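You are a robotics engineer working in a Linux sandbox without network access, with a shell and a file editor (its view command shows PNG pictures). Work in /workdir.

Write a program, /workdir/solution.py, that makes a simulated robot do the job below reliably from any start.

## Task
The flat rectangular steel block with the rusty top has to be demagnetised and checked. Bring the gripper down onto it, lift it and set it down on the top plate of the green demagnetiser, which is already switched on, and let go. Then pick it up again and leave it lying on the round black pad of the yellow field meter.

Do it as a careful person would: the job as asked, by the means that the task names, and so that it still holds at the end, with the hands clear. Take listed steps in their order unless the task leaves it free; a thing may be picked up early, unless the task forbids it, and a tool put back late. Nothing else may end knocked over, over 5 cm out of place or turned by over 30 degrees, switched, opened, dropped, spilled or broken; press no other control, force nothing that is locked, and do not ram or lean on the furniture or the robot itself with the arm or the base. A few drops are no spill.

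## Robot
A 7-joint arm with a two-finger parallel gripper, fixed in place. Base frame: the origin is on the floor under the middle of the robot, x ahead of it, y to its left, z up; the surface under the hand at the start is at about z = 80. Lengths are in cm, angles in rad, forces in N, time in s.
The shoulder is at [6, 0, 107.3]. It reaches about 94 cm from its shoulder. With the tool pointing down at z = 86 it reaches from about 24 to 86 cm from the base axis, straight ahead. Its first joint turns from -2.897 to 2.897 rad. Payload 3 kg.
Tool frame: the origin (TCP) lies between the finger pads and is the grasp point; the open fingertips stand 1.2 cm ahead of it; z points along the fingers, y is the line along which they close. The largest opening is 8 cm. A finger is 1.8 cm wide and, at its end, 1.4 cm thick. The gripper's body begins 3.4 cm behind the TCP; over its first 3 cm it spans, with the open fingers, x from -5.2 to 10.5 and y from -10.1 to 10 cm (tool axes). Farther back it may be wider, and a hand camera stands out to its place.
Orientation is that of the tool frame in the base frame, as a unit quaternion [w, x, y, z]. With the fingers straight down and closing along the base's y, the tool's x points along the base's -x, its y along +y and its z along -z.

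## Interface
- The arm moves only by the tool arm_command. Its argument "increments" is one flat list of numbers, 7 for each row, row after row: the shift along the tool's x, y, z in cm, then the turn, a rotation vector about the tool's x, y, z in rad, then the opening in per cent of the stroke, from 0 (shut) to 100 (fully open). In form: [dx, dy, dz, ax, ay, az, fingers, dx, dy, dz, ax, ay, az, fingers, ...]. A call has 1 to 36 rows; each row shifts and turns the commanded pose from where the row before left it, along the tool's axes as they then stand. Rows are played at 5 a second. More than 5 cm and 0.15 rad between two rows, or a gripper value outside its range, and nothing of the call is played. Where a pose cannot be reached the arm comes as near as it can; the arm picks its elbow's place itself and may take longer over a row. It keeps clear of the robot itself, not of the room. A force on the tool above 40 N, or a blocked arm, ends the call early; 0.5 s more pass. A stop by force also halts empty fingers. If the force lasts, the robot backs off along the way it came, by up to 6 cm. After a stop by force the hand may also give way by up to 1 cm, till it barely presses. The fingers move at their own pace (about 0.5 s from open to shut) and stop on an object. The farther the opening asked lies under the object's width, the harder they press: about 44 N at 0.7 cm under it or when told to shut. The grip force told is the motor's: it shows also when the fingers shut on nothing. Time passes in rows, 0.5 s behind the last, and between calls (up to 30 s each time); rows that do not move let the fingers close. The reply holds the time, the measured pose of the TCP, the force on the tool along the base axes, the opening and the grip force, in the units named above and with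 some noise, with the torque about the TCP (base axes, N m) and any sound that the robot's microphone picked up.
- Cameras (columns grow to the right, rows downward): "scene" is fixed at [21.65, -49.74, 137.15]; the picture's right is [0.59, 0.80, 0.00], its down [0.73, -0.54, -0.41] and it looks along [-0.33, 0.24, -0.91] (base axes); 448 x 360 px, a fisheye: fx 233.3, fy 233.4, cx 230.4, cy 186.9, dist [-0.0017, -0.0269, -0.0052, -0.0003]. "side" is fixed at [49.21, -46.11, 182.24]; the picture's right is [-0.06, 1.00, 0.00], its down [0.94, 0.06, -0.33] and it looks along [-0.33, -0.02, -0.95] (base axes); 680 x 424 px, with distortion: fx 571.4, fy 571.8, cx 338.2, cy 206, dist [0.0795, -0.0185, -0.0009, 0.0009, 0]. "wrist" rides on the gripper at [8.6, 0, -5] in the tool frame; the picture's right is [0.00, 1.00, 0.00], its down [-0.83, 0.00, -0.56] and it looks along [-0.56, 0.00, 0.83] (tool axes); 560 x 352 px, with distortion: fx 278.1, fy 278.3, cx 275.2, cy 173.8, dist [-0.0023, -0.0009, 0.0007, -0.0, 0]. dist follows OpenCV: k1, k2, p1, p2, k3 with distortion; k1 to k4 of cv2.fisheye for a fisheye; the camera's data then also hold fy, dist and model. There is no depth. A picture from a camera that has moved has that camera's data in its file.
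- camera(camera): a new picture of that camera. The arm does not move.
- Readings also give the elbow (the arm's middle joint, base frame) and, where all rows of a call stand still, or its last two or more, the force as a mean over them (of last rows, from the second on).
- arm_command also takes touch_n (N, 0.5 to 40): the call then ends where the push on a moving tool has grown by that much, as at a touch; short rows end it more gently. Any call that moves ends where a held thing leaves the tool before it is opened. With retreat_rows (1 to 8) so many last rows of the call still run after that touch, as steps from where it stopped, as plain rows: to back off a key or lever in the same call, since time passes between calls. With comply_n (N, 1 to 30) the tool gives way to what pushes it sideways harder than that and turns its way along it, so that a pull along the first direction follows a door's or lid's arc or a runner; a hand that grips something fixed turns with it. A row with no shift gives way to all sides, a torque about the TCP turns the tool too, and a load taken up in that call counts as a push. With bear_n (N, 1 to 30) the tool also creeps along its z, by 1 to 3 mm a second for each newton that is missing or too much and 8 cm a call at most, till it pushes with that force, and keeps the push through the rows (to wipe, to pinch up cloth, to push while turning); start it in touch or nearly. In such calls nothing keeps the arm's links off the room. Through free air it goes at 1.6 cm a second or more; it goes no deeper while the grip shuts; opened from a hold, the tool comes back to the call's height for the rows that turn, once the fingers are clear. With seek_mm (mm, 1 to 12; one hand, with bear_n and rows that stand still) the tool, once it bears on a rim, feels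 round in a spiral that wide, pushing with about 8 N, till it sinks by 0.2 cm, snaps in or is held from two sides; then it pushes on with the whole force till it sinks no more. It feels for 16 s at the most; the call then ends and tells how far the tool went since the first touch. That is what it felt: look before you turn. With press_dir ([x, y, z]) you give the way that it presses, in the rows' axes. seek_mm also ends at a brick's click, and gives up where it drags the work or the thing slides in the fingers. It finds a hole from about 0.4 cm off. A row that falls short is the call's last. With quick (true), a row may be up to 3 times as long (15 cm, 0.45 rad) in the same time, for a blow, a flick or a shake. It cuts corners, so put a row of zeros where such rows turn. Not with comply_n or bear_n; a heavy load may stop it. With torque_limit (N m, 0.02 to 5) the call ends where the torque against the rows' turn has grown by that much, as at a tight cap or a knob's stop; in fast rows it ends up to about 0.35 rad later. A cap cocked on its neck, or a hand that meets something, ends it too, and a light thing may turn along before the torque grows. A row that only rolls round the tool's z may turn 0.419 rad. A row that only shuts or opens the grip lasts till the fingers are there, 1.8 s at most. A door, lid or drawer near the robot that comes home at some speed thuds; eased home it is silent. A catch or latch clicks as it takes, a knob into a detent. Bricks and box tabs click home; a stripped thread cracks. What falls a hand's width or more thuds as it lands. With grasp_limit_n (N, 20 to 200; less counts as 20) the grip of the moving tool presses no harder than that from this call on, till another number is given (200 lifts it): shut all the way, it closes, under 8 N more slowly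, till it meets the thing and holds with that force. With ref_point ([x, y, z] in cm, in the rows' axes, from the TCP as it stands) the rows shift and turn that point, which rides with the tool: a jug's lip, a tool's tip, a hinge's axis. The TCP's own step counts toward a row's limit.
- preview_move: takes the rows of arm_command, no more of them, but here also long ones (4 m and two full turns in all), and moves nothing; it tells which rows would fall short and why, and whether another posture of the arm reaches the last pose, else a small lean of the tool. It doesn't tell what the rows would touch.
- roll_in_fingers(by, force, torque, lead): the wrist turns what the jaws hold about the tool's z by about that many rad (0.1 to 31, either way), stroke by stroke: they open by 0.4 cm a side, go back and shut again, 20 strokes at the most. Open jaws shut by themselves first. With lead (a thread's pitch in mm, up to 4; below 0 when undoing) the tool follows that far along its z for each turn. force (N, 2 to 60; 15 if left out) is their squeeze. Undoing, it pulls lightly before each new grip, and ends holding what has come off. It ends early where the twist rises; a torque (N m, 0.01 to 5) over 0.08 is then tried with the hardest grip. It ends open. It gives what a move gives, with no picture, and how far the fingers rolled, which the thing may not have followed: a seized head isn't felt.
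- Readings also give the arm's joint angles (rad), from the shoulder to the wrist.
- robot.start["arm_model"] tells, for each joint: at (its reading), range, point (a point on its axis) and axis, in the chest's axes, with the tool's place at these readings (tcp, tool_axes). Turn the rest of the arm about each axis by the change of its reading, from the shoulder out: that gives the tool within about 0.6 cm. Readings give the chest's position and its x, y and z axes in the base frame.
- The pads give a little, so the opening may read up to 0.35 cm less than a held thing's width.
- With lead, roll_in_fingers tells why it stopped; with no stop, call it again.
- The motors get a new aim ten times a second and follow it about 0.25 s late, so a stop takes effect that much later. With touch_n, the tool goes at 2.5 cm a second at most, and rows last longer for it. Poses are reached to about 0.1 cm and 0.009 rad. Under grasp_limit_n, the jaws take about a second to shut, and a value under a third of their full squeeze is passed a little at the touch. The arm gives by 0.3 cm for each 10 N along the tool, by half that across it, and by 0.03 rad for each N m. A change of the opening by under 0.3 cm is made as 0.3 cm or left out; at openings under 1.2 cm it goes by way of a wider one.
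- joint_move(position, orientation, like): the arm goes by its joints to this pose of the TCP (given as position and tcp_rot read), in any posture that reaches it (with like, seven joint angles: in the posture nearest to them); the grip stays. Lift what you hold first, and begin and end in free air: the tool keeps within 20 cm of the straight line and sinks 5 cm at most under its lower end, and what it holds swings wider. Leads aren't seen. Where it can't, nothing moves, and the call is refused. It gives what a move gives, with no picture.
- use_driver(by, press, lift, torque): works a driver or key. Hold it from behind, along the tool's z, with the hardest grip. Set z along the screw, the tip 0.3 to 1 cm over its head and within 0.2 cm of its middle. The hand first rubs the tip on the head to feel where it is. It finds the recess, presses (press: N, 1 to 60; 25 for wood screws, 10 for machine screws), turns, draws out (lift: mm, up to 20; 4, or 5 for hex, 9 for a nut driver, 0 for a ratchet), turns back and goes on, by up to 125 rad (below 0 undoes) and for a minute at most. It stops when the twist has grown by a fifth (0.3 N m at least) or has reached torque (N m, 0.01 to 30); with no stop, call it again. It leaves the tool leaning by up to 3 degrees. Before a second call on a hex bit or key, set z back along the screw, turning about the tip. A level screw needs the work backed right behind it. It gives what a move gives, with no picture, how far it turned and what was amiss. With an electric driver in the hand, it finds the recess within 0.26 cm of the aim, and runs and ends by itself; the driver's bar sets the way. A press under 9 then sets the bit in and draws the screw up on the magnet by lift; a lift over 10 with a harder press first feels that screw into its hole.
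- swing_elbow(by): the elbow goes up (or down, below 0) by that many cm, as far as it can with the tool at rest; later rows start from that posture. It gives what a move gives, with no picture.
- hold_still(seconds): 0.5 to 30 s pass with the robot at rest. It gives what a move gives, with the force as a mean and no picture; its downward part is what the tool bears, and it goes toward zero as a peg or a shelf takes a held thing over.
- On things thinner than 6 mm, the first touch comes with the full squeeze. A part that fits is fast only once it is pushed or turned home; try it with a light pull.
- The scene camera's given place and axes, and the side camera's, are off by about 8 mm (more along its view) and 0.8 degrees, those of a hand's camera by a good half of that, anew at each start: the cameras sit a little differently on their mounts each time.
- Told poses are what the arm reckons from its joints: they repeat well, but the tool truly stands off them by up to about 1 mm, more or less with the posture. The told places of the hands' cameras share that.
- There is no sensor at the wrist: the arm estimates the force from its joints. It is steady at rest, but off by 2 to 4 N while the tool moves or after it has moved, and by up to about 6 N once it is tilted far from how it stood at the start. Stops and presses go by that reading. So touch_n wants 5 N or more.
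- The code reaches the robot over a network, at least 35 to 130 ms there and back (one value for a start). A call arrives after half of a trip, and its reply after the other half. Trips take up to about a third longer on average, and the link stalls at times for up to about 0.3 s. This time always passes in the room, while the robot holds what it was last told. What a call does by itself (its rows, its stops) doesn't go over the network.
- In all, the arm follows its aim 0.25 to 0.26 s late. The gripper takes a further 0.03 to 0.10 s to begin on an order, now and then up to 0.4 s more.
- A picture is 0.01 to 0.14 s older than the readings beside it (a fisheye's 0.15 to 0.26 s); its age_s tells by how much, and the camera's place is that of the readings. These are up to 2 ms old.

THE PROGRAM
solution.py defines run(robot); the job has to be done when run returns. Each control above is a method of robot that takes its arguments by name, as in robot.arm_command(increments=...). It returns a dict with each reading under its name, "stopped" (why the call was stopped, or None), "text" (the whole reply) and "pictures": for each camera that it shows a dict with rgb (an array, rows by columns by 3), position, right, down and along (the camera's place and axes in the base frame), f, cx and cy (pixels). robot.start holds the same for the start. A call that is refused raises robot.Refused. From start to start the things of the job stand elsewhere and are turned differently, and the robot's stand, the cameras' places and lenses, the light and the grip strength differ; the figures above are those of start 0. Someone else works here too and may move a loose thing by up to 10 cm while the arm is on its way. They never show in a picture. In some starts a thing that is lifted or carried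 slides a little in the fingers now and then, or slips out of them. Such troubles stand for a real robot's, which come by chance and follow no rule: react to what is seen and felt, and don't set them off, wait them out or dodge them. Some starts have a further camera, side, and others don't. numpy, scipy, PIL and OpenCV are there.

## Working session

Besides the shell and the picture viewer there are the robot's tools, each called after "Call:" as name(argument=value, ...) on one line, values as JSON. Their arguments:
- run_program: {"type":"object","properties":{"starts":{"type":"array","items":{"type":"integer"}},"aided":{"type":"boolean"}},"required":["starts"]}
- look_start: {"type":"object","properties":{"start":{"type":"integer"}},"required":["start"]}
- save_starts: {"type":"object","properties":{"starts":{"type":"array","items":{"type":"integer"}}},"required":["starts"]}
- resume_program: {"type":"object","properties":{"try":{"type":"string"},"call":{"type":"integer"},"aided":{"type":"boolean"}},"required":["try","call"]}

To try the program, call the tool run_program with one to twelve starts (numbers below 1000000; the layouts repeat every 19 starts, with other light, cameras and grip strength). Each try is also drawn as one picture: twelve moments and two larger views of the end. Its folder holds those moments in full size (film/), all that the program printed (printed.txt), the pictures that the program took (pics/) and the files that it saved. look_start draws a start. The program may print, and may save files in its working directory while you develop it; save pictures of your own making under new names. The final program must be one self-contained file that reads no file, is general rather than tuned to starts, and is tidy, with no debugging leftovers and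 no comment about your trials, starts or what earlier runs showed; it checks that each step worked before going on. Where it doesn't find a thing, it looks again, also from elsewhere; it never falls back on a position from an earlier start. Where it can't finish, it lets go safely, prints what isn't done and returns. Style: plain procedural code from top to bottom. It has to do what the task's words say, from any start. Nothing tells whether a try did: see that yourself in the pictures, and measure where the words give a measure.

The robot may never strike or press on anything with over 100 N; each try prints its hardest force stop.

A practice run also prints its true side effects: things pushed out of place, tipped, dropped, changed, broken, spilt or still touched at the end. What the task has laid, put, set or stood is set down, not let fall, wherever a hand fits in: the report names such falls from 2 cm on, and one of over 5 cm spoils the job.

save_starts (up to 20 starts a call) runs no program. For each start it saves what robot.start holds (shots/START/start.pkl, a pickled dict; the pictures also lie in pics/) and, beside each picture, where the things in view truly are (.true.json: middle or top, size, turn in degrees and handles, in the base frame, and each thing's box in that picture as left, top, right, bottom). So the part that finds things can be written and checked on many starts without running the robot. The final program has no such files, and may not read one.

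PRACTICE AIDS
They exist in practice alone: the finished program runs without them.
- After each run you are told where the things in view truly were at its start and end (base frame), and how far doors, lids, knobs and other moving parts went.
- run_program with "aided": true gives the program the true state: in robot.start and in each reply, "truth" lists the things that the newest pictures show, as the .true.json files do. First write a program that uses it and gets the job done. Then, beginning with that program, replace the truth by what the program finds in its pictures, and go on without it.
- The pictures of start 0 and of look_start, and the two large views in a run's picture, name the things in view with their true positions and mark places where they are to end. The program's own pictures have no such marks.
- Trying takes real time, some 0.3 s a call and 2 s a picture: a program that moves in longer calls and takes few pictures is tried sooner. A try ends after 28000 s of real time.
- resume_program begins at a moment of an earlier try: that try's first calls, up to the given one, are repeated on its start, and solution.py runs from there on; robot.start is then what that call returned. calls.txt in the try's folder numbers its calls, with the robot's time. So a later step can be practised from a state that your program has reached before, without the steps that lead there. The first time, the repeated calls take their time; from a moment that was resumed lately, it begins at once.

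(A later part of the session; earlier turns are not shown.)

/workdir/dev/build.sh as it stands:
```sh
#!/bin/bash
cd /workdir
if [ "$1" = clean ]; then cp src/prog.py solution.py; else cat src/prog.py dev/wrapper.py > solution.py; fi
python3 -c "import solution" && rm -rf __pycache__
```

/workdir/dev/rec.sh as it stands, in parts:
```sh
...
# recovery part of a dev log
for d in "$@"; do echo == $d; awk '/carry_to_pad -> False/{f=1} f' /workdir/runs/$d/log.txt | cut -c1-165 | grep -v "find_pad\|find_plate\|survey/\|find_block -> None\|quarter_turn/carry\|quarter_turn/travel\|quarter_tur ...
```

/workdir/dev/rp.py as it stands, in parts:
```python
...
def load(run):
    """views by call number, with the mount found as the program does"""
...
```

```bash
cd /workdir && awk '/hover_over/{f=1} f' runs/019_start201/log.txt | grep -v "find_pad\|find_plate" | sed "s/the force on the tool changed.*/TOUCH/; s/'//g" | cut -c1-150 | head -48
```

```text
 14 t76 pick_up/hover_over/travel/move [58.43, 15.04, 96.5] F[-1.0, 2.0, 3.0] gap 7.97/0  
 15 pic pick_up/hover_over/spot_block/look
      TRUE [59.2, 16.5, 81.7] yaw 1.08 tilt 0
      find_block -> {centre: [59.13, 16.55, 81.75], yaw: 1.1, score: 0.79, shown: 1.0} up [0.0, 0.0, 1.0]
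 16 t79 pick_up/hover_over/move [58.66, 15.6, 88.65] F[-1.0, 2.0, 4.0] gap 7.97/0  
 17 pic pick_up/hover_over/spot_block/look
      TRUE [59.2, 16.5, 81.7] yaw 1.08 tilt 0
      find_block -> {centre: [59.2, 16.47, 81.75], yaw: 1.1, score: 0.8, shown: 1.0} up [0.0, 0.0, 1.0]
 18 t82 grip/close_on/move [58.82, 15.79, 87.35] F[-2.0, 1.0, 4.0] gap 7.97/0 stopped in row 5: TOUCH
      close_on -> False
      grip -> False
 19 t84 pick_up/rise/shift/move [58.69, 15.71, 96.46] F[-1.0, 0.0, -0.0] gap 7.97/0  
 20 pic pick_up/spot_block/look
      TRUE [59.2, 16.5, 81.7] yaw 1.08 tilt 0
      find_block -> {centre: [59.17, 16.54, 81.75], yaw: 1.09, score: 0.79, shown: 0.96} up [0.0, 0.0, 1.0]
 21 t86 pick_up/draw_clear/travel/move [60.11, 18.35, 96.51] F[-2.0, -1.0, 3.0] gap 7.97/0  
 22 t93 draw_clear/close_on/move [60.13, 18.28, 82.98] F[-2.0, 0.0, 4.0] gap 7.97/0  
 23 t94 draw_clear/close_on/set_fingers [60.13, 18.26, 82.97] F[-1.0, -0.0, 4.0] gap 6.01/23  
      close_on -> True
 24 t96 pick_up/draw_clear/shift/move [61.01, 19.99, 82.97] F[-1.0, -5.0, 2.0] gap 6.01/23  
 25 t99 pick_up/draw_clear/release/set_fingers [60.99, 20.06, 82.96] F[-3.0, -2.0, 2.0] gap 8.00/0  
 26 t102 draw_clear/rise/shift/move [61.04, 20.09, 96.51] F[-2.0, -1.0, 1.0] gap 8.00/0  
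 27 pic pick_up/spot_block/look
      TRUE [60.0, 18.2, 81.7] yaw 1.10 tilt 0
      find_block -> {centre: [60.11, 16.32, 87.42], yaw: 1.11, score: 0.46, shown: 0.61} up [0.0, 0.0, 1.0]
 28 t104 pick_up/hover_over/travel/move [59.51, 15.16, 96.46] F[-1.0, 2.0, 2.0] gap 8.00/0  
 29 pic pick_up/hover_over/spot_block/look
      TRUE [60.0, 18.2, 81.7] yaw 1.10 tilt 0
      find_block -> {centre: [59.97, 18.2, 81.75], yaw: 1.11, score: 0.83, shown: 1.0} up [0.0, 0.0, 1.0]
 30 t107 pick_up/hover_over/move [59.55, 17.3, 88.68] F[-2.0, 0.0, 3.0] gap 8.00/0  
 31 pic pick_up/hover_over/spot_block/look
      TRUE [60.0, 18.2, 81.7] yaw 1.10 tilt 0
      find_block -> {centre: [60.05, 18.12, 81.75], yaw: 1.1, score: 0.83, shown: 1.0} up [0.0, 0.0, 1.0]
 32 t112 grip/close_on/move [60.04, 18.17, 82.08] F[-1.0, 1.0, 4.0] gap 8.00/0  
 33 t113 grip/close_on/set_fingers [60.03, 18.17, 82.08] F[-2.0, 1.0, 5.0] gap 6.01/23  
      close_on -> True
 34 pic grip/block_in_hand/look
      TRUE [60.0, 18.2, 81.7] yaw 1.10 tilt 0
      block_in_hand -> {centre: [60.09, 18.05, 81.78], yaw: 1.1, score: 0.51, shown: 0.66} up [0.02, 0.0, 1.0]
      grip -> True
 35 t116 pick_up/carry/move [60.04, 18.13, 93.49] F[-2.0, 0.0, -16.0] gap 6.01/23  
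      pick_up -> True
 36 t120 carry_to_plate/carry/move [67.18, -1.95, 93.56] F[-2.0, 2.0, -14.0] gap 6.01/23  
 37 pic carry_to_plate/above/block_in_hand/look
      TRUE [67.2, -2.0, 93.1] yaw 0.00 tilt 1
      block_in_hand -> {centre: [67.16, -2.12, 93.07], yaw: -0.0, score: 0.57, shown: 0.74} up [0.02, 0.0, 1.0]
 38 t123 carry_to_plate/carry/move [87.36, -1.87, 93.21] F[-2.0, 1.0, -14.0] gap 6.01/23  
 39 pic carry_to_plate/look
```

```bash
cd /workdir && dev/build.sh clean && cmp src/prog.py solution.py && cp src/prog.py dev/prog_v6.py && awk 'length>120{print FNR": "length}' solution.py
```

```text
(no output)
```

Call:
run_program(starts=[212,213,214,215,216,217,218,219,220,221,222,223])

```text
start 212: the program ran to its end; ended at 89 s after 45 calls; force stops 0; side effects: none; picture: runs/020_start212/film.png
truly, at the start (base frame, cm): flat steel block middle [48.8, 50.7, 81.7], turned -18.0 degrees; demagnetiser plate top [87.5, -2.0, 88.5], turned -90.0 degrees; field meter pad top [50.0, 8.0, 84.2], turned -90.0 degrees; field meter on key middle [43.9, 4.2, 84.1], slid to -0.0 (shut 0.0, open 0.2); field meter middle [49.0, 8.0, 82.1], turned -90.0 degrees; steel bush middle [61.5, 25.5, 82.0], turned -100.0 degrees; steel bush middle [61.5, 9.5, 83.0], turned -84.0 degrees; steel bush middle [65.0, 17.5, 82.5], turned -92.0 degrees
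truly, at the end (base frame, cm): flat steel block middle [50.0, 8.0, 85.9], turned 90.0 degrees; demagnetiser plate top [87.5, -2.0, 88.5], turned -90.0 degrees; field meter pad top [50.0, 8.0, 84.2], turned -90.0 degrees; field meter on key middle [43.9, 4.2, 84.1], slid to -0.0 (shut 0.0, open 0.2); field meter middle [49.0, 8.0, 82.1], turned -90.0 degrees; steel bush middle [61.5, 9.5, 83.0], turned -84.0 degrees; steel bush middle [65.0, 17.5, 82.5], turned -92.0 degrees; steel bush middle [61.5, 25.5, 82.0], turned -100.0 degrees; wire brush middle [74.0, 8.0, 82.0], turned -88.0 degrees; grease tin middle [74.0, 27.5, 81.7], turned -90.0 degrees; demagnetiser switch middle [78.9, -9.4, 84.4], turned to 22.0 degrees (shut -22.0, open 22.0); tare key middle [70.3, 38.8, 85.0], slid to -0.0 (shut 0.0, open 0.2)
truly, parts that move: field meter on key slides from 0 (shut) to 2 (open) mm: -0 at the start, -0 to -0 on the way, -0 at the end; tare key slides from 0 (shut) to 2 (open) mm: -0 at the start, -0 to -0 on the way, -0 at the end; demagnetiser switch turns from -22 (shut) to 22 (open) degrees: 22 at the start, 22 to 22 on the way, 22 at the end; gauge probe slides from 0 (shut) to 105 (open) mm: 0 at the start, 0 to 0 on the way, 0 at the end
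Done: set the block on the demagnetiser and let go
Done: leave the block on the field meter's pad

start 213: the program ran to its end; ended at 84 s after 47 calls; force stops 0; side effects: none; picture: runs/020_start213/film.png
truly, at the start (base frame, cm): flat steel block middle [49.5, 7.9, 81.7], turned 171.0 degrees; demagnetiser plate top [87.5, -7.0, 88.5], turned -90.0 degrees; field meter pad top [50.0, -18.1, 84.2], turned -90.0 degrees; steel bush middle [61.5, -0.6, 82.0], turned -100.0 degrees; flanged stub middle [61.5, 30.9, 82.2], turned -90.0 degrees; tare key middle [70.3, 12.7, 85.0], slid to -0.0 (shut 0.0, open 0.2); field meter middle [49.0, -18.1, 82.1], turned -90.0 degrees
truly, at the end (base frame, cm): flat steel block middle [50.1, -18.2, 85.9], turned -90.0 degrees; demagnetiser plate top [87.5, -7.0, 88.5], turned -90.0 degrees; field meter pad top [50.0, -18.1, 84.2], turned -90.0 degrees; field meter on key middle [43.9, -21.9, 84.1], slid to -0.0 (shut 0.0, open 0.2); field meter middle [49.0, -18.1, 82.1], turned -90.0 degrees; steel bush middle [61.5, -16.6, 83.0], turned -84.0 degrees; gauge zero button middle [53.1, -45.2, 109.3], slid to -0.0 (shut 0.0, open 0.4); steel bush middle [65.0, -8.6, 82.5], turned -92.0 degrees; gauge probe middle [56.5, -47.0, 105.5], slid to 0.0 (shut 0.0, open 10.5); steel bush middle [61.5, -0.6, 82.0], turned -100.0 degrees; gauge on button middle [53.1, -48.8, 109.3], slid to -0.0 (shut 0.0, open 0.4); height gauge middle [59.0, -47.0, 104.7], turned -90.0 degrees; wire brush middle [74.0, -18.1, 82.0], turned -88.0 degrees; demagnetiser switch middle [78.9, -14.4, 84.4], turned to 22.0 degrees (shut -22.0, open 22.0); gauge lever middle [51.0, -52.4, 115.7], turned to 0.0 degrees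 (shut 0.0, open 70.0); grease tin middle [74.0, 1.4, 81.7], turned -90.0 degrees
truly, parts that move: tare key slides from 0 (shut) to 2 (open) mm: -0 at the start, -0 to -0 on the way, -0 at the end; field meter on key slides from 0 (shut) to 2 (open) mm: -0 at the start, -0 to -0 on the way, -0 at the end; gauge zero button slides from 0 (shut) to 4 (open) mm: -0 at the start, -0 to -0 on the way, -0 at the end; demagnetiser switch turns from -22 (shut) to 22 (open) degrees: 22 at the start, 22 to 22 on the way, 22 at the end; gauge probe slides from 0 (shut) to 105 (open) mm: 0 at the start, 0 to 0 on the way, 0 at the end; gauge on button slides from 0 (shut) to 4 (open) mm: -0 at the start, -0 to -0 on the way, -0 at the end; spray bottle trigger turns from 0 (shut) to 20 (open) degrees: -0 at the start, -0 to -0 on the way, -0 at the end; bench light switch turns from -22 (shut) to 22 (open) degrees: -22 at the start, -22 to -22 on the way, -22 at the end
Done: set the block on the demagnetiser and let go
Done: leave the block on the field meter's pad

start 214: the program ran to its end; ended at 96 s after 56 calls; force stops 0; side effects: none; picture: runs/020_start214/film.png
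truly, at the start (base frame, cm): flat steel block middle [28.6, 32.6, 81.7], turned -109.0 degrees; demagnetiser plate top [77.5, -2.0, 88.5], turned -90.0 degrees; field meter pad top [40.0, -12.8, 84.2], turned -90.0 degrees; flanged stub middle [51.5, 36.2, 82.2], turned -90.0 degrees; tare key middle [60.3, 18.0, 85.0], slid to -0.0 (shut 0.0, open 0.2)
truly, at the end (base frame, cm): flat steel block middle [40.1, -12.9, 85.9], turned -90.0 degrees; demagnetiser plate top [77.5, -2.0, 88.5], turned -90.0 degrees; field meter pad top [40.0, -12.8, 84.2], turned -90.0 degrees; field meter on key middle [33.9, -16.6, 84.1], slid to -0.0 (shut 0.0, open 0.2); field meter middle [39.1, -12.8, 82.1], turned -90.0 degrees; steel bush middle [51.5, -11.3, 83.0], turned -84.0 degrees; gauge zero button middle [43.1, -40.2, 109.3], slid to -0.0 (shut 0.0, open 0.4); steel bush middle [55.0, -3.3, 82.5], turned -92.0 degrees; gauge probe middle [46.5, -42.0, 105.5], slid to 0.0 (shut 0.0, open 10.5); steel bush middle [51.5, 4.7, 82.0], turned -100.0 degrees; height gauge middle [49.0, -42.0, 104.7], turned -90.0 degrees; wire brush middle [64.0, -12.8, 82.0], turned -88.0 degrees; demagnetiser switch middle [68.9, -9.4, 84.4], turned to 22.0 degrees (shut -22.0, open 22.0); gauge lever middle [41.0, -47.4, 115.7], turned to 0.0 degrees (shut 0.0, open 70.0); grease tin middle [64.0, 6.7, 81.7], turned -90.0 degrees; bench light switch middle [70.9, -26.0, 129.0], turned to -22.0 degrees (shut -22.0, open 22.0)
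truly, parts that move: tare key slides from 0 (shut) to 2 (open) mm: -0 at the start, -0 to -0 on the way, -0 at the end; field meter on key slides from 0 (shut) to 2 (open) mm: -0 at the start, -0 to -0 on the way, -0 at the end; gauge zero button slides from 0 (shut) to 4 (open) mm: -0 at the start, -0 to -0 on the way, -0 at the end; gauge probe slides from 0 (shut) to 105 (open) mm: 0 at the start, 0 to 0 on the way, 0 at the end; demagnetiser switch turns from -22 (shut) to 22 (open) degrees: 22 at the start, 22 to 22 on the way, 22 at the end; bench light switch turns from -22 (shut) to 22 (open) degrees: -22 at the start, -22 to -22 on the way, -22 at the end; gauge lever turns from 0 (shut) to 70 (open) degrees: 0 at the start, 0 to 0 on the way, 0 at the end; spray bottle trigger turns from 0 (shut) to 20 (open) degrees: -0 at the start, -0 to -0 on the way, -0 at the end
Done: set the block on the demagnetiser and let go
Done: leave the block on the field meter's pad

start 215: the program ran to its end; ended at 93 s after 50 calls; force stops 0; side effects: none; picture: runs/020_start215/film.png
truly, at the start (base frame, cm): flat steel block middle [38.9, 15.0, 81.7], turned 125.0 degrees; demagnetiser plate top [82.5, -2.0, 88.5], turned -90.0 degrees; field meter pad top [36.6, -5.0, 84.2], turned -90.0 degrees; steel bush middle [48.1, 12.5, 82.0], turned -100.0 degrees; steel bush middle [51.6, 4.5, 82.5], turned -92.0 degrees; tare key middle [56.9, 25.8, 85.0], slid to -0.0 (shut 0.0, open 0.2); field meter middle [35.6, -5.0, 82.1], turned -90.0 degrees; steel bush middle [48.1, -3.5, 83.0], turned -84.0 degrees; field meter on key middle [30.5, -8.8, 84.1], slid to -0.0 (shut 0.0, open 0.2); grease tin middle [60.6, 14.5, 81.7], turned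 -90.0 degrees; flanged stub middle [48.1, 44.0, 82.2], turned -90.0 degrees; wire brush middle [60.6, -5.0, 82.0], turned -88.0 degrees
truly, at the end (base frame, cm): flat steel block middle [36.6, -5.0, 85.9], turned 90.0 degrees; demagnetiser plate top [82.5, -2.0, 88.5], turned -90.0 degrees; field meter pad top [36.6, -5.0, 84.2], turned -90.0 degrees; field meter on key middle [30.5, -8.8, 84.1], slid to -0.0 (shut 0.0, open 0.2); field meter middle [35.7, -5.0, 82.1], turned -90.0 degrees; steel bush middle [48.1, -3.5, 83.0], turned -84.0 degrees; steel bush middle [51.6, 4.5, 82.5], turned -92.0 degrees; steel bush middle [48.1, 12.5, 82.0], turned -100.0 degrees; wire brush middle [60.6, -5.0, 82.0], turned -88.0 degrees; grease tin middle [60.6, 14.5, 81.7], turned -90.0 degrees; tare key middle [56.9, 25.8, 85.0], slid to -0.0 (shut 0.0, open 0.2); height gauge middle [54.0, -42.0, 104.7], turned -90.0 degrees; demagnetiser switch middle [73.9, -9.4, 84.4], turned to 22.0 degrees (shut -22.0, open 22.0); gauge lever middle [46.0, -47.4, 115.7], turned to 0.0 degrees (shut 0.0, open 70.0)
truly, parts that move: tare key slides from 0 (shut) to 2 (open) mm: -0 at the start, -0 to -0 on the way, -0 at the end; field meter on key slides from 0 (shut) to 2 (open) mm: -0 at the start, -0 to -0 on the way, -0 at the end; demagnetiser switch turns from -22 (shut) to 22 (open) degrees: 22 at the start, 22 to 22 on the way, 22 at the end; bench light switch turns from -22 (shut) to 22 (open) degrees: -22 at the start, -22 to -22 on the way, -22 at the end; gauge lever turns from 0 (shut) to 70 (open) degrees: 0 at the start, 0 to 0 on the way, 0 at the end
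Done: set the block on the demagnetiser and let go
Done: leave the block on the field meter's pad

start 216: the program ran to its end; ended at 83 s after 47 calls; force stops 0; side effects: none; picture: runs/020_start216/film.png
truly, at the start (base frame, cm): flat steel block middle [39.2, 14.2, 81.7], turned -155.0 degrees; demagnetiser plate top [77.5, -7.0, 88.5], turned -90.0 degrees; field meter pad top [43.2, -10.0, 84.2], turned -90.0 degrees; tare key middle [63.5, 20.8, 85.0], slid to -0.0 (shut 0.0, open 0.2); flanged stub middle [54.7, 39.0, 82.2], turned -90.0 degrees; steel bush middle [54.7, 7.5, 82.0], turned -100.0 degrees; parts bin middle [79.5, 25.0, 138.5], turned -90.0 degrees
truly, at the end (base frame, cm): flat steel block middle [43.1, -10.0, 85.9], turned -91.0 degrees; demagnetiser plate top [77.5, -7.0, 88.5], turned -90.0 degrees; field meter pad top [43.2, -10.0, 84.2], turned -90.0 degrees; field meter on key middle [37.1, -13.8, 84.1], slid to -0.0 (shut 0.0, open 0.2); field meter middle [42.2, -10.0, 82.1], turned -90.0 degrees; steel bush middle [54.7, -8.5, 83.0], turned -84.0 degrees; steel bush middle [58.2, -0.5, 82.5], turned -92.0 degrees; steel bush middle [54.7, 7.5, 82.0], turned -100.0 degrees; wire brush middle [67.2, -10.0, 82.0], turned -88.0 degrees; demagnetiser switch middle [68.9, -14.4, 84.4], turned to 22.0 degrees (shut -22.0, open 22.0); gauge zero button middle [43.1, -45.2, 109.3], slid to -0.0 (shut 0.0, open 0.4); gauge probe middle [46.5, -47.0, 105.5], slid to 0.0 (shut 0.0, open 10.5); grease tin middle [67.2, 9.5, 81.7], turned -90.0 degrees; height gauge middle [49.0, -47.0, 104.7], turned -90.0 degrees; gauge on button middle [43.1, -48.8, 109.3], slid to -0.0 (shut 0.0, open 0.4); tare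 key middle [63.5, 20.8, 85.0], slid to -0.0 (shut 0.0, open 0.2)
truly, parts that move: tare key slides from 0 (shut) to 2 (open) mm: -0 at the start, -0 to -0 on the way, -0 at the end; field meter on key slides from 0 (shut) to 2 (open) mm: -0 at the start, -0 to -0 on the way, -0 at the end; demagnetiser switch turns from -22 (shut) to 22 (open) degrees: 22 at the start, 22 to 22 on the way, 22 at the end; gauge zero button slides from 0 (shut) to 4 (open) mm: -0 at the start, -0 to -0 on the way, -0 at the end; gauge probe slides from 0 (shut) to 105 (open) mm: 0 at the start, 0 to 0 on the way, 0 at the end; gauge on button slides from 0 (shut) to 4 (open) mm: -0 at the start, -0 to -0 on the way, -0 at the end; spray bottle trigger turns from 0 (shut) to 20 (open) degrees: -0 at the start, -0 to -0 on the way, -0 at the end
Done: set the block on the demagnetiser and let go
Done: leave the block on the field meter's pad

start 217: the program ran to its end; ended at 95 s after 50 calls; force stops 0; side effects: none; picture: runs/020_start217/film.png
truly, at the start (base frame, cm): flat steel block middle [51.1, 33.0, 81.7], turned 2.0 degrees; demagnetiser plate top [87.5, -7.0, 88.5], turned -90.0 degrees; field meter pad top [50.0, -6.9, 84.2], turned -90.0 degrees; steel bush middle [61.5, 10.6, 82.0], turned -100.0 degrees; tare key middle [70.3, 23.9, 85.0], slid to -0.0 (shut 0.0, open 0.2); steel bush middle [65.0, 2.6, 82.5], turned -92.0 degrees; flanged stub middle [61.5, 42.1, 82.2], turned -90.0 degrees; field meter middle [49.0, -6.9, 82.1], turned -90.0 degrees; field meter on key middle [43.9, -10.7, 84.1], slid to -0.0 (shut 0.0, open 0.2); steel bush middle [61.5, -5.4, 83.0], turned -84.0 degrees; grease tin middle [74.0, 12.6, 81.7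], turned -90.0 degrees
truly, at the end (base frame, cm): flat steel block middle [50.0, -7.0, 85.9], turned 89.0 degrees; demagnetiser plate top [87.5, -7.0, 88.5], turned -90.0 degrees; field meter pad top [50.0, -6.9, 84.2], turned -90.0 degrees; field meter on key middle [43.9, -10.7, 84.1], slid to -0.0 (shut 0.0, open 0.2); field meter middle [49.1, -6.9, 82.1], turned -90.0 degrees; steel bush middle [61.5, -5.4, 83.0], turned -84.0 degrees; steel bush middle [65.0, 2.6, 82.5], turned -92.0 degrees; steel bush middle [61.5, 10.6, 82.0], turned -100.0 degrees; wire brush middle [74.0, -6.9, 82.0], turned -88.0 degrees; demagnetiser switch middle [78.9, -14.4, 84.4], turned to 22.0 degrees (shut -22.0, open 22.0); grease tin middle [74.0, 12.6, 81.7], turned -90.0 degrees; gauge probe middle [56.5, -47.0, 105.5], slid to 0.0 (shut 0.0, open 10.5); tare key middle [70.3, 23.9, 85.0], slid to -0.0 (shut 0.0, open 0.2); height gauge middle [59.0, -47.0, 104.7], turned -90.0 degrees
truly, parts that move: tare key slides from 0 (shut) to 2 (open) mm: -0 at the start, -0 to -0 on the way, -0 at the end; field meter on key slides from 0 (shut) to 2 (open) mm: -0 at the start, -0 to -0 on the way, -0 at the end; demagnetiser switch turns from -22 (shut) to 22 (open) degrees: 22 at the start, 22 to 22 on the way, 22 at the end; gauge probe slides from 0 (shut) to 105 (open) mm: 0 at the start, 0 to 0 on the way, 0 at the end; spray bottle trigger turns from 0 (shut) to 20 (open) degrees: -0 at the start, -0 to -0 on the way, -0 at the end
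Done: set the block on the demagnetiser and let go
Done: leave the block on the field meter's pad

start 218: the program ran to its end; ended at 88 s after 49 calls; force stops 0; side effects: none; picture: runs/020_start218/film.png
truly, at the start (base frame, cm): flat steel block middle [36.9, 38.3, 81.7], turned 69.0 degrees; demagnetiser plate top [82.5, -7.0, 88.5], turned -90.0 degrees; field meter pad top [45.0, -3.5, 84.2], turned -90.0 degrees; steel bush middle [56.5, -2.0, 83.0], turned -84.0 degrees; field meter middle [44.0, -3.5, 82.1], turned -90.0 degrees; field meter on key middle [38.9, -7.3, 84.1], slid to -0.0 (shut 0.0, open 0.2); steel bush middle [60.0, 6.0, 82.5], turned -92.0 degrees; steel bush middle [56.5, 14.0, 82.0], turned -100.0 degrees; wire brush middle [69.0, -3.5, 82.0], turned -88.0 degrees; grease tin middle [69.0, 16.0, 81.7], turned -90.0 degrees; demagnetiser switch middle [73.9, -14.4, 84.4], turned to 22.0 degrees (shut -22.0, open 22.0); tare key middle [65.3, 27.3, 85.0], slid to -0.0 (shut 0.0, open 0.2)
truly, at the end (base frame, cm): flat steel block middle [44.9, -3.5, 85.9], turned 89.0 degrees; demagnetiser plate top [82.5, -7.0, 88.5], turned -90.0 degrees; field meter pad top [45.0, -3.5, 84.2], turned -90.0 degrees; field meter on key middle [38.9, -7.3, 84.1], slid to -0.0 (shut 0.0, open 0.2); field meter middle [44.0, -3.5, 82.1], turned -90.0 degrees; steel bush middle [56.5, -2.0, 83.0], turned -84.0 degrees; steel bush middle [60.0, 6.0, 82.5], turned -92.0 degrees; steel bush middle [56.5, 14.0, 82.0], turned -100.0 degrees; wire brush middle [69.0, -3.5, 82.0], turned -88.0 degrees; demagnetiser switch middle [73.9, -14.4, 84.4], turned to 22.0 degrees (shut -22.0, open 22.0); grease tin middle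 [69.0, 16.0, 81.7], turned -90.0 degrees; tare key middle [65.3, 27.3, 85.0], slid to -0.0 (shut 0.0, open 0.2)
truly, parts that move: field meter on key slides from 0 (shut) to 2 (open) mm: -0 at the start, -0 to -0 on the way, -0 at the end; demagnetiser switch turns from -22 (shut) to 22 (open) degrees: 22 at the start, 22 to 22 on the way, 22 at the end; tare key slides from 0 (shut) to 2 (open) mm: -0 at the start, -0 to -0 on the way, -0 at the end; gauge probe slides from 0 (shut) to 105 (open) mm: 0 at the start, 0 to 0 on the way, 0 at the end
Done: set the block on the demagnetiser and let go
Done: leave the block on the field meter's pad

start 219: the program ran to its end; ended at 107 s after 58 calls; force stops 0; side effects: none; picture: runs/020_start219/film.png
truly, at the start (base frame, cm): flat steel block middle [46.6, 51.6, 81.7], turned -9.0 degrees; demagnetiser plate top [82.5, -2.0, 88.5], turned -90.0 degrees; field meter pad top [45.0, 12.1, 84.2], turned -90.0 degrees; field meter on key middle [38.9, 8.3, 84.1], slid to -0.0 (shut 0.0, open 0.2); steel bush middle [56.5, 13.6, 83.0], turned -84.0 degrees; field meter middle [44.0, 12.1, 82.1], turned -90.0 degrees; steel bush middle [60.0, 21.6, 82.5], turned -92.0 degrees; wire brush middle [69.0, 12.1, 82.0], turned -88.0 degrees; bath cleaner bottle middle [79.0, -12.0, 140.9], turned -90.0 degrees; parts bin middle [84.5, 14.0, 138.5], turned -89.0 degrees; demagnetiser switch middle [73.9, -9.4, 84.4], turned to 22.0 degrees (shut -22.0, open 22.0); steel bush middle [56.5, 29.6, 82.0], turned -100.0 degrees; oil can middle [84.0, 0.0, 142.3], turned -10.0 degrees
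truly, at the end (base frame, cm): flat steel block middle [45.0, 12.0, 85.9], turned 91.0 degrees; demagnetiser plate top [82.5, -2.0, 88.5], turned -90.0 degrees; field meter pad top [45.0, 12.1, 84.2], turned -90.0 degrees; field meter on key middle [38.9, 8.3, 84.1], slid to -0.0 (shut 0.0, open 0.2); field meter middle [44.1, 12.1, 82.1], turned -90.0 degrees; steel bush middle [56.5, 13.6, 83.0], turned -84.0 degrees; steel bush middle [60.0, 21.6, 82.5], turned -92.0 degrees; steel bush middle [56.5, 29.6, 82.0], turned -100.0 degrees; wire brush middle [69.0, 12.1, 82.0], turned -88.0 degrees; grease tin middle [69.0, 31.6, 81.7], turned -90.0 degrees; demagnetiser switch middle [73.9, -9.4, 84.4], turned to 22.0 degrees (shut -22.0, open 22.0); tare key middle [65.3, 42.9, 85.0], slid to -0.0 (shut 0.0, open 0.2)
truly, parts that move: field meter on key slides from 0 (shut) to 2 (open) mm: -0 at the start, -0 to -0 on the way, -0 at the end; demagnetiser switch turns from -22 (shut) to 22 (open) degrees: 22 at the start, 22 to 22 on the way, 22 at the end; gauge probe slides from 0 (shut) to 105 (open) mm: 0 at the start, 0 to 0 on the way, 0 at the end; tare key slides from 0 (shut) to 2 (open) mm: -0 at the start, -0 to -0 on the way, -0 at the end
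Done: set the block on the demagnetiser and let go
Done: leave the block on the field meter's pad

start 220: the program ran to its end; ended at 90 s after 47 calls; force stops 0; side effects: none; picture: runs/020_start220/film.png
truly, at the start (base frame, cm): flat steel block middle [43.1, 27.2, 81.7], turned 90.0 degrees; demagnetiser plate top [87.5, -2.0, 88.5], turned -90.0 degrees; field meter pad top [50.0, 11.1, 84.2], turned -90.0 degrees; gauge zero button middle [53.1, -40.2, 109.3], slid to -0.0 (shut 0.0, open 0.4); gauge on button middle [53.1, -43.8, 109.3], slid to -0.0 (shut 0.0, open 0.4); gauge probe middle [56.5, -42.0, 105.5], slid to 0.0 (shut 0.0, open 10.5); gauge lever middle [51.0, -47.4, 115.7], turned to 0.0 degrees (shut 0.0, open 70.0); bench light switch middle [80.9, -26.0, 129.0], turned to -22.0 degrees (shut -22.0, open 22.0); height gauge middle [59.0, -42.0, 104.7], turned -90.0 degrees; bath cleaner bottle middle [84.0, -12.0, 140.9], turned -90.0 degrees; field meter on key middle [43.9, 7.3, 84.1], slid to -0.0 (shut 0.0, open 0.2); measuring jug middle [88.0, -26.0, 138.8], turned 10.0 degrees; demagnetiser switch middle [78.9, -9.4, 84.4], turned to 22.0 degrees (shut -22.0, open 22.0); spray bottle trigger middle [89.4, -35.4, 108.5], turned to -0.0 degrees (shut 0.0, open 20.0); field meter middle [49.0, 11.1, 82.1], turned -90.0 degrees
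truly, at the end (base frame, cm): flat steel block middle [50.1, 11.1, 85.9], turned 90.0 degrees; demagnetiser plate top [87.5, -2.0, 88.5], turned -90.0 degrees; field meter pad top [50.0, 11.1, 84.2], turned -90.0 degrees; field meter on key middle [43.9, 7.3, 84.1], slid to -0.0 (shut 0.0, open 0.2); field meter middle [49.1, 11.1, 82.1], turned -90.0 degrees; steel bush middle [61.5, 12.6, 83.0], turned -84.0 degrees; steel bush middle [65.0, 20.6, 82.5], turned -92.0 degrees; steel bush middle [61.5, 28.6, 82.0], turned -100.0 degrees; wire brush middle [74.0, 11.1, 82.0], turned -88.0 degrees; grease tin middle [74.0, 30.6, 81.7], turned -90.0 degrees; demagnetiser switch middle [78.9, -9.4, 84.4], turned to 22.0 degrees (shut -22.0, open 22.0); tare key middle [70.3, 41.9, 85.0], slid to -0.0 (shut 0.0, open 0.2)
truly, parts that move: gauge zero button slides from 0 (shut) to 4 (open) mm: -0 at the start, -0 to -0 on the way, -0 at the end; gauge on button slides from 0 (shut) to 4 (open) mm: -0 at the start, -0 to -0 on the way, -0 at the end; gauge probe slides from 0 (shut) to 105 (open) mm: 0 at the start, 0 to 0 on the way, 0 at the end; gauge lever turns from 0 (shut) to 70 (open) degrees: 0 at the start, 0 to 0 on the way, 0 at the end; bench light switch turns from -22 (shut) to 22 (open) degrees: -22 at the start, -22 to -22 on the way, -22 at the end; field meter on key slides from 0 (shut) to 2 (open) mm: -0 at the start, -0 to -0 on the way, -0 at the end; demagnetiser switch turns from -22 (shut) to 22 (open) degrees: 22 at the start, 22 to 22 on the way, 22 at the end; spray bottle trigger turns from 0 (shut) to 20 (open) degrees: -0 at the start, -0 to -0 on the way, -0 at the end
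Done: set the block on the demagnetiser and let go
Done: leave the block on the field meter's pad

start 221: the program ran to its end; ended at 87 s after 47 calls; force stops 0; side effects: none; picture: runs/020_start221/film.png
truly, at the start (base frame, cm): flat steel block middle [41.1, 32.5, 81.7], turned -97.0 degrees; demagnetiser plate top [87.5, 3.0, 88.5], turned -90.0 degrees; field meter pad top [41.5, 0.0, 84.2], turned -90.0 degrees; field meter on key middle [35.4, -3.8, 84.1], slid to -0.0 (shut 0.0, open 0.2); gauge zero button middle [53.1, -35.2, 109.3], slid to -0.0 (shut 0.0, open 0.4); field meter middle [40.5, 0.0, 82.1], turned -90.0 degrees; steel bush middle [53.0, 1.5, 83.0], turned -84.0 degrees; gauge on button middle [53.1, -38.8, 109.3], slid to -0.0 (shut 0.0, open 0.4); gauge probe middle [56.5, -37.0, 105.5], slid to 0.0 (shut 0.0, open 10.5); gauge lever middle [51.0, -42.4, 115.7], turned to 0.0 degrees (shut 0.0, open 70.0); steel bush middle [56.5, 9.5, 82.5], turned -92.0 degrees; wire brush middle [65.5, 0.0, 82.0], turned -88.0 degrees; height gauge middle [59.0, -37.0, 104.7], turned -90.0 degrees; steel bush middle [53.0, 17.5, 82.0], turned -100.0 degrees
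truly, at the end (base frame, cm): flat steel block middle [41.7, 0.0, 85.9], turned -91.0 degrees; demagnetiser plate top [87.5, 3.0, 88.5], turned -90.0 degrees; field meter pad top [41.5, 0.0, 84.2], turned -90.0 degrees; field meter on key middle [35.4, -3.8, 84.1], slid to -0.0 (shut 0.0, open 0.2); field meter middle [40.5, 0.0, 82.1], turned -90.0 degrees; steel bush middle [53.0, 1.5, 83.0], turned -84.0 degrees; steel bush middle [56.5, 9.5, 82.5], turned -92.0 degrees; steel bush middle [53.0, 17.5, 82.0], turned -100.0 degrees; wire brush middle [65.5, 0.0, 82.0], turned -88.0 degrees; gauge zero button middle [53.1, -35.2, 109.3], slid to -0.0 (shut 0.0, open 0.4); grease tin middle [65.5, 19.5, 81.7], turned -90.0 degrees; gauge probe middle [56.5, -37.0, 105.5], slid to 0.0 (shut 0.0, open 10.5); gauge on button middle [53.1, -38.8, 109.3], slid to -0.0 (shut 0.0, open 0.4); tare key middle [61.8, 30.8, 85.0], slid to -0.0 (shut 0.0, open 0.2); height gauge middle [59.0, -37.0, 104.7], turned -90.0 degrees; demagnetiser switch middle [78.9, -4.4, 84.4], turned to 22.0 degrees (shut -22.0, open 22.0)
truly, parts that move: field meter on key slides from 0 (shut) to 2 (open) mm: -0 at the start, -0 to -0 on the way, -0 at the end; gauge zero button slides from 0 (shut) to 4 (open) mm: -0 at the start, -0 to -0 on the way, -0 at the end; gauge on button slides from 0 (shut) to 4 (open) mm: -0 at the start, -0 to -0 on the way, -0 at the end; gauge probe slides from 0 (shut) to 105 (open) mm: 0 at the start, 0 to 0 on the way, 0 at the end; gauge lever turns from 0 (shut) to 70 (open) degrees: 0 at the start, 0 to 0 on the way, 0 at the end; tare key slides from 0 (shut) to 2 (open) mm: -0 at the start, -0 to -0 on the way, -0 at the end; demagnetiser switch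 turns from -22 (shut) to 22 (open) degrees: 22 at the start, 22 to 22 on the way, 22 at the end
Done: set the block on the demagnetiser and let go
Done: leave the block on the field meter's pad

start 222: the program ran to its end; ended at 91 s after 47 calls; force stops 0; side effects: none; picture: runs/020_start222/film.png
truly, at the start (base frame, cm): flat steel block middle [27.5, 43.6, 81.7], turned -58.0 degrees; demagnetiser plate top [66.8, 56.9, 88.5], turned -45.0 degrees; field meter pad top [47.3, 23.4, 84.2], turned -45.0 degrees; field meter on key middle [45.7, 16.4, 84.1], slid to -0.0 (shut 0.0, open 0.2); field meter middle [46.6, 22.7, 82.1], turned -45.0 degrees; gauge probe middle [73.2, 6.7, 105.5], slid to 0.0 (shut 0.0, open 10.5); steel bush middle [54.4, 32.6, 83.0], turned -39.0 degrees; height gauge middle [74.9, 8.5, 104.7], turned -45.0 degrees; steel bush middle [51.2, 40.7, 82.5], turned -47.0 degrees; steel bush middle [43.0, 43.9, 82.0], turned -55.0 degrees
truly, at the end (base frame, cm): flat steel block middle [47.3, 23.3, 85.9], turned -46.0 degrees; demagnetiser plate top [66.8, 56.9, 88.5], turned -45.0 degrees; field meter pad top [47.3, 23.4, 84.2], turned -45.0 degrees; field meter on key middle [45.7, 16.4, 84.1], slid to -0.0 (shut 0.0, open 0.2); field meter middle [46.7, 22.8, 82.1], turned -45.0 degrees; steel bush middle [54.4, 32.6, 83.0], turned -39.0 degrees; steel bush middle [51.2, 40.7, 82.5], turned -47.0 degrees; gauge probe middle [73.2, 6.7, 105.5], slid to 0.0 (shut 0.0, open 10.5); steel bush middle [43.0, 43.9, 82.0], turned -55.0 degrees; height gauge middle [74.9, 8.5, 104.7], turned -45.0 degrees; wire brush middle [64.3, 40.4, 82.0], turned -43.0 degrees; demagnetiser switch middle [66.0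, 45.7, 84.4], turned to 22.0 degrees (shut -22.0, open 22.0); grease tin middle [50.5, 54.2, 81.7], turned -45.0 degrees; tare key middle [39.9, 59.6, 85.0], slid to -0.0 (shut 0.0, open 0.2)
truly, parts that move: field meter on key slides from 0 (shut) to 2 (open) mm: -0 at the start, -0 to -0 on the way, -0 at the end; gauge probe slides from 0 (shut) to 105 (open) mm: 0 at the start, 0 to 0 on the way, 0 at the end; tare key slides from 0 (shut) to 2 (open) mm: -0 at the start, -0 to -0 on the way, -0 at the end; demagnetiser switch turns from -22 (shut) to 22 (open) degrees: 22 at the start, 22 to 22 on the way, 22 at the end; top drawer slides from 0 (shut) to 400 (open) mm: 0 at the start, 0 to 0 on the way, 0 at the end
Done: set the block on the demagnetiser and let go
Done: leave the block on the field meter's pad

start 223: the program ran to its end; ended at 96 s after 54 calls; force stops 0; side effects: none; picture: runs/020_start223/film.png
truly, at the start (base frame, cm): flat steel block middle [39.3, 40.5, 81.7], turned -49.0 degrees; demagnetiser plate top [82.5, -2.0, 88.5], turned -90.0 degrees; field meter pad top [45.0, -9.5, 84.2], turned -90.0 degrees; gauge probe middle [51.5, -42.0, 105.5], slid to 0.0 (shut 0.0, open 10.5); field meter on key middle [38.9, -13.3, 84.1], slid to -0.0 (shut 0.0, open 0.2); gauge lever middle [46.0, -47.4, 115.7], turned to 0.0 degrees (shut 0.0, open 70.0); height gauge middle [54.0, -42.0, 104.7], turned -90.0 degrees; field meter middle [44.0, -9.5, 82.1], turned -90.0 degrees; steel bush middle [56.5, -8.0, 83.0], turned -84.0 degrees; steel bush middle [60.0, 0.0, 82.5], turned -92.0 degrees; wire brush middle [69.0, -9.5, 82.0], turned -88.0 degrees; demagnetiser switch middle [73.9, -9.4, 84.4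], turned to 22.0 degrees (shut -22.0, open 22.0); steel bush middle [56.5, 8.0, 82.0], turned -100.0 degrees; spray bottle trigger middle [84.4, -35.4, 108.5], turned to -0.0 degrees (shut 0.0, open 20.0)
truly, at the end (base frame, cm): flat steel block middle [45.0, -9.6, 85.9], turned -89.0 degrees; demagnetiser plate top [82.5, -2.0, 88.5], turned -90.0 degrees; field meter pad top [45.0, -9.5, 84.2], turned -90.0 degrees; field meter on key middle [38.9, -13.3, 84.1], slid to -0.0 (shut 0.0, open 0.2); field meter middle [44.1, -9.5, 82.1], turned -90.0 degrees; steel bush middle [56.5, -8.0, 83.0], turned -84.0 degrees; steel bush middle [60.0, 0.0, 82.5], turned -92.0 degrees; steel bush middle [56.5, 8.0, 82.0], turned -100.0 degrees; wire brush middle [69.0, -9.5, 82.0], turned -88.0 degrees; height gauge middle [54.0, -42.0, 104.7], turned -90.0 degrees; demagnetiser switch middle [73.9, -9.4, 84.4], turned to 22.0 degrees (shut -22.0, open 22.0); grease tin middle [69.0, 10.0, 81.7], turned -90.0 degrees; tare key middle [65.3, 21.3, 85.0], slid to -0.0 (shut 0.0, open 0.2)
truly, parts that move: gauge probe slides from 0 (shut) to 105 (open) mm: 0 at the start, 0 to 0 on the way, 0 at the end; field meter on key slides from 0 (shut) to 2 (open) mm: -0 at the start, -0 to -0 on the way, -0 at the end; gauge lever turns from 0 (shut) to 70 (open) degrees: 0 at the start, 0 to 0 on the way, 0 at the end; demagnetiser switch turns from -22 (shut) to 22 (open) degrees: 22 at the start, 22 to 22 on the way, 22 at the end; spray bottle trigger turns from 0 (shut) to 20 (open) degrees: -0 at the start, -0 to -0 on the way, -0 at the end; tare key slides from 0 (shut) to 2 (open) mm: -0 at the start, -0 to -0 on the way, -0 at the end
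Done: set the block on the demagnetiser and let go
Done: leave the block on the field meter's pad
```

```bash
cd /workdir && cat > dev/trace.py <<'E'
# From a clean run's own pictures: the tool's place at each picture, and a montage of the look after the release on the plate.
import sys,glob,json,os,numpy as np
from PIL import Image,ImageDraw
tiles=[]
for d in sorted(glob.glob('/workdir/runs/%s_start*'%sys.argv[1])):
    js=sorted(glob.glob(d+'/pics/*_wrist.json'))[1:]
    seq=[]
    for j in js:
        c=json.load(open(j)); p=np.array(c['position']); r,dn,al=(np.array(c[k]) for k in('right','down','along'))
        x=-0.83*dn-0.56*al; z=-0.56*dn+0.83*al
        t=p-8.6*x+5*z; seq.append((j,t,np.hypot(t[0]-6,t[1])))
    grips=[i for i,(j,t,r) in enumerate(seq) if t[2]<84 or (89.3<t[2]<91.5 and r>70) or 85.5<t[2]<87]
    print(os.path.basename(d),'grips at z:',[(round(seq[i][2]),round(seq[i][1][2],1)) for i in grips],'|',' '.join('%d/%d'%(round(r),round(t[2])) for j,t,r in seq[max(grips[0]-3,0):]))
    k=[i for i in grips if seq[i][1][2]>89]
    im=Image.open(seq[k[0]-2][0].replace('.json','.png')).resize((320,201)); ImageDraw.Draw(im).text((4,4),os.path.basename(d),fill=(255,255,0)); tiles.append(im)
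m=Image.new('RGB',(1280,201*((len(tiles)+3)//4)))
for i,t in enumerate(tiles): m.paste(t,(320*(i%4),201*(i//4)))
m.save('/workdir/dev/a.png')
E
python3 dev/trace.py 020
```

```text
020_start212 grips at z: [(66, np.float64(82.1)), (81, np.float64(90.5))] | 73/96 65/96 66/89 66/82 61/93 81/93 81/97 80/97 81/91 45/94 45/94 45/97 45/97
020_start213 grips at z: [(44, np.float64(82.1)), (82, np.float64(90.6))] | 73/96 42/97 43/89 44/82 62/94 82/93 82/97 81/97 82/91 47/93 47/93 48/97 48/97
020_start214 grips at z: [(41, np.float64(82.1)), (71, np.float64(90.7))] | 40/89 40/97 41/89 41/82 51/93 71/93 71/97 71/97 71/91 36/94 36/94 36/97 36/97
020_start215 grips at z: [(43, np.float64(82.1)), (76, np.float64(90.6))] | 36/89 41/97 43/89 43/82 56/94 76/93 76/97 76/97 76/91 31/94 31/94 31/97 31/97
020_start216 grips at z: [(36, np.float64(82.1)), (72, np.float64(90.6))] | 62/97 35/97 36/89 36/82 52/94 72/93 72/97 72/97 72/91 38/94 38/94 38/97 38/97
020_start217 grips at z: [(59, np.float64(82.1)), (81, np.float64(90.6))] | 55/89 58/96 59/89 59/82 62/94 82/93 81/96 81/97 81/91 44/93 44/93 45/97 45/97
020_start218 grips at z: [(49, np.float64(82.2)), (77, np.float64(90.6))] | 66/97 49/97 49/89 49/82 56/94 77/93 77/97 77/97 77/91 39/93 39/93 39/97 39/97
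020_start219 grips at z: [(66, np.float64(82.0)), (66, np.float64(82.2)), (76, np.float64(90.6))] | 67/96 66/97 66/89 66/82 66/97 66/89 66/82 56/94 76/93 76/97 76/97 76/91 42/93 42/93 41/97 41/97
020_start220 grips at z: [(46, np.float64(82.1)), (81, np.float64(90.7))] | 72/97 45/97 45/89 46/82 61/93 81/93 81/97 80/97 81/91 46/94 46/94 45/97 45/97
020_start221 grips at z: [(48, np.float64(82.2)), (81, np.float64(90.5))] | 73/97 45/96 47/89 48/82 62/94 81/93 81/97 80/97 81/91 35/93 35/93 36/97 36/97
020_start222 grips at z: [(49, np.float64(82.1)), (83, np.float64(90.7))] | 75/96 47/96 48/89 49/82 63/94 84/96 84/97 82/97 83/91 47/93 47/93 47/96 47/96
020_start223 grips at z: [(57, np.float64(82.1)), (76, np.float64(90.5))] | 52/89 57/97 57/89 57/82 57/94 76/93 76/97 76/97 76/91 40/94 40/94 40/96 40/96
```

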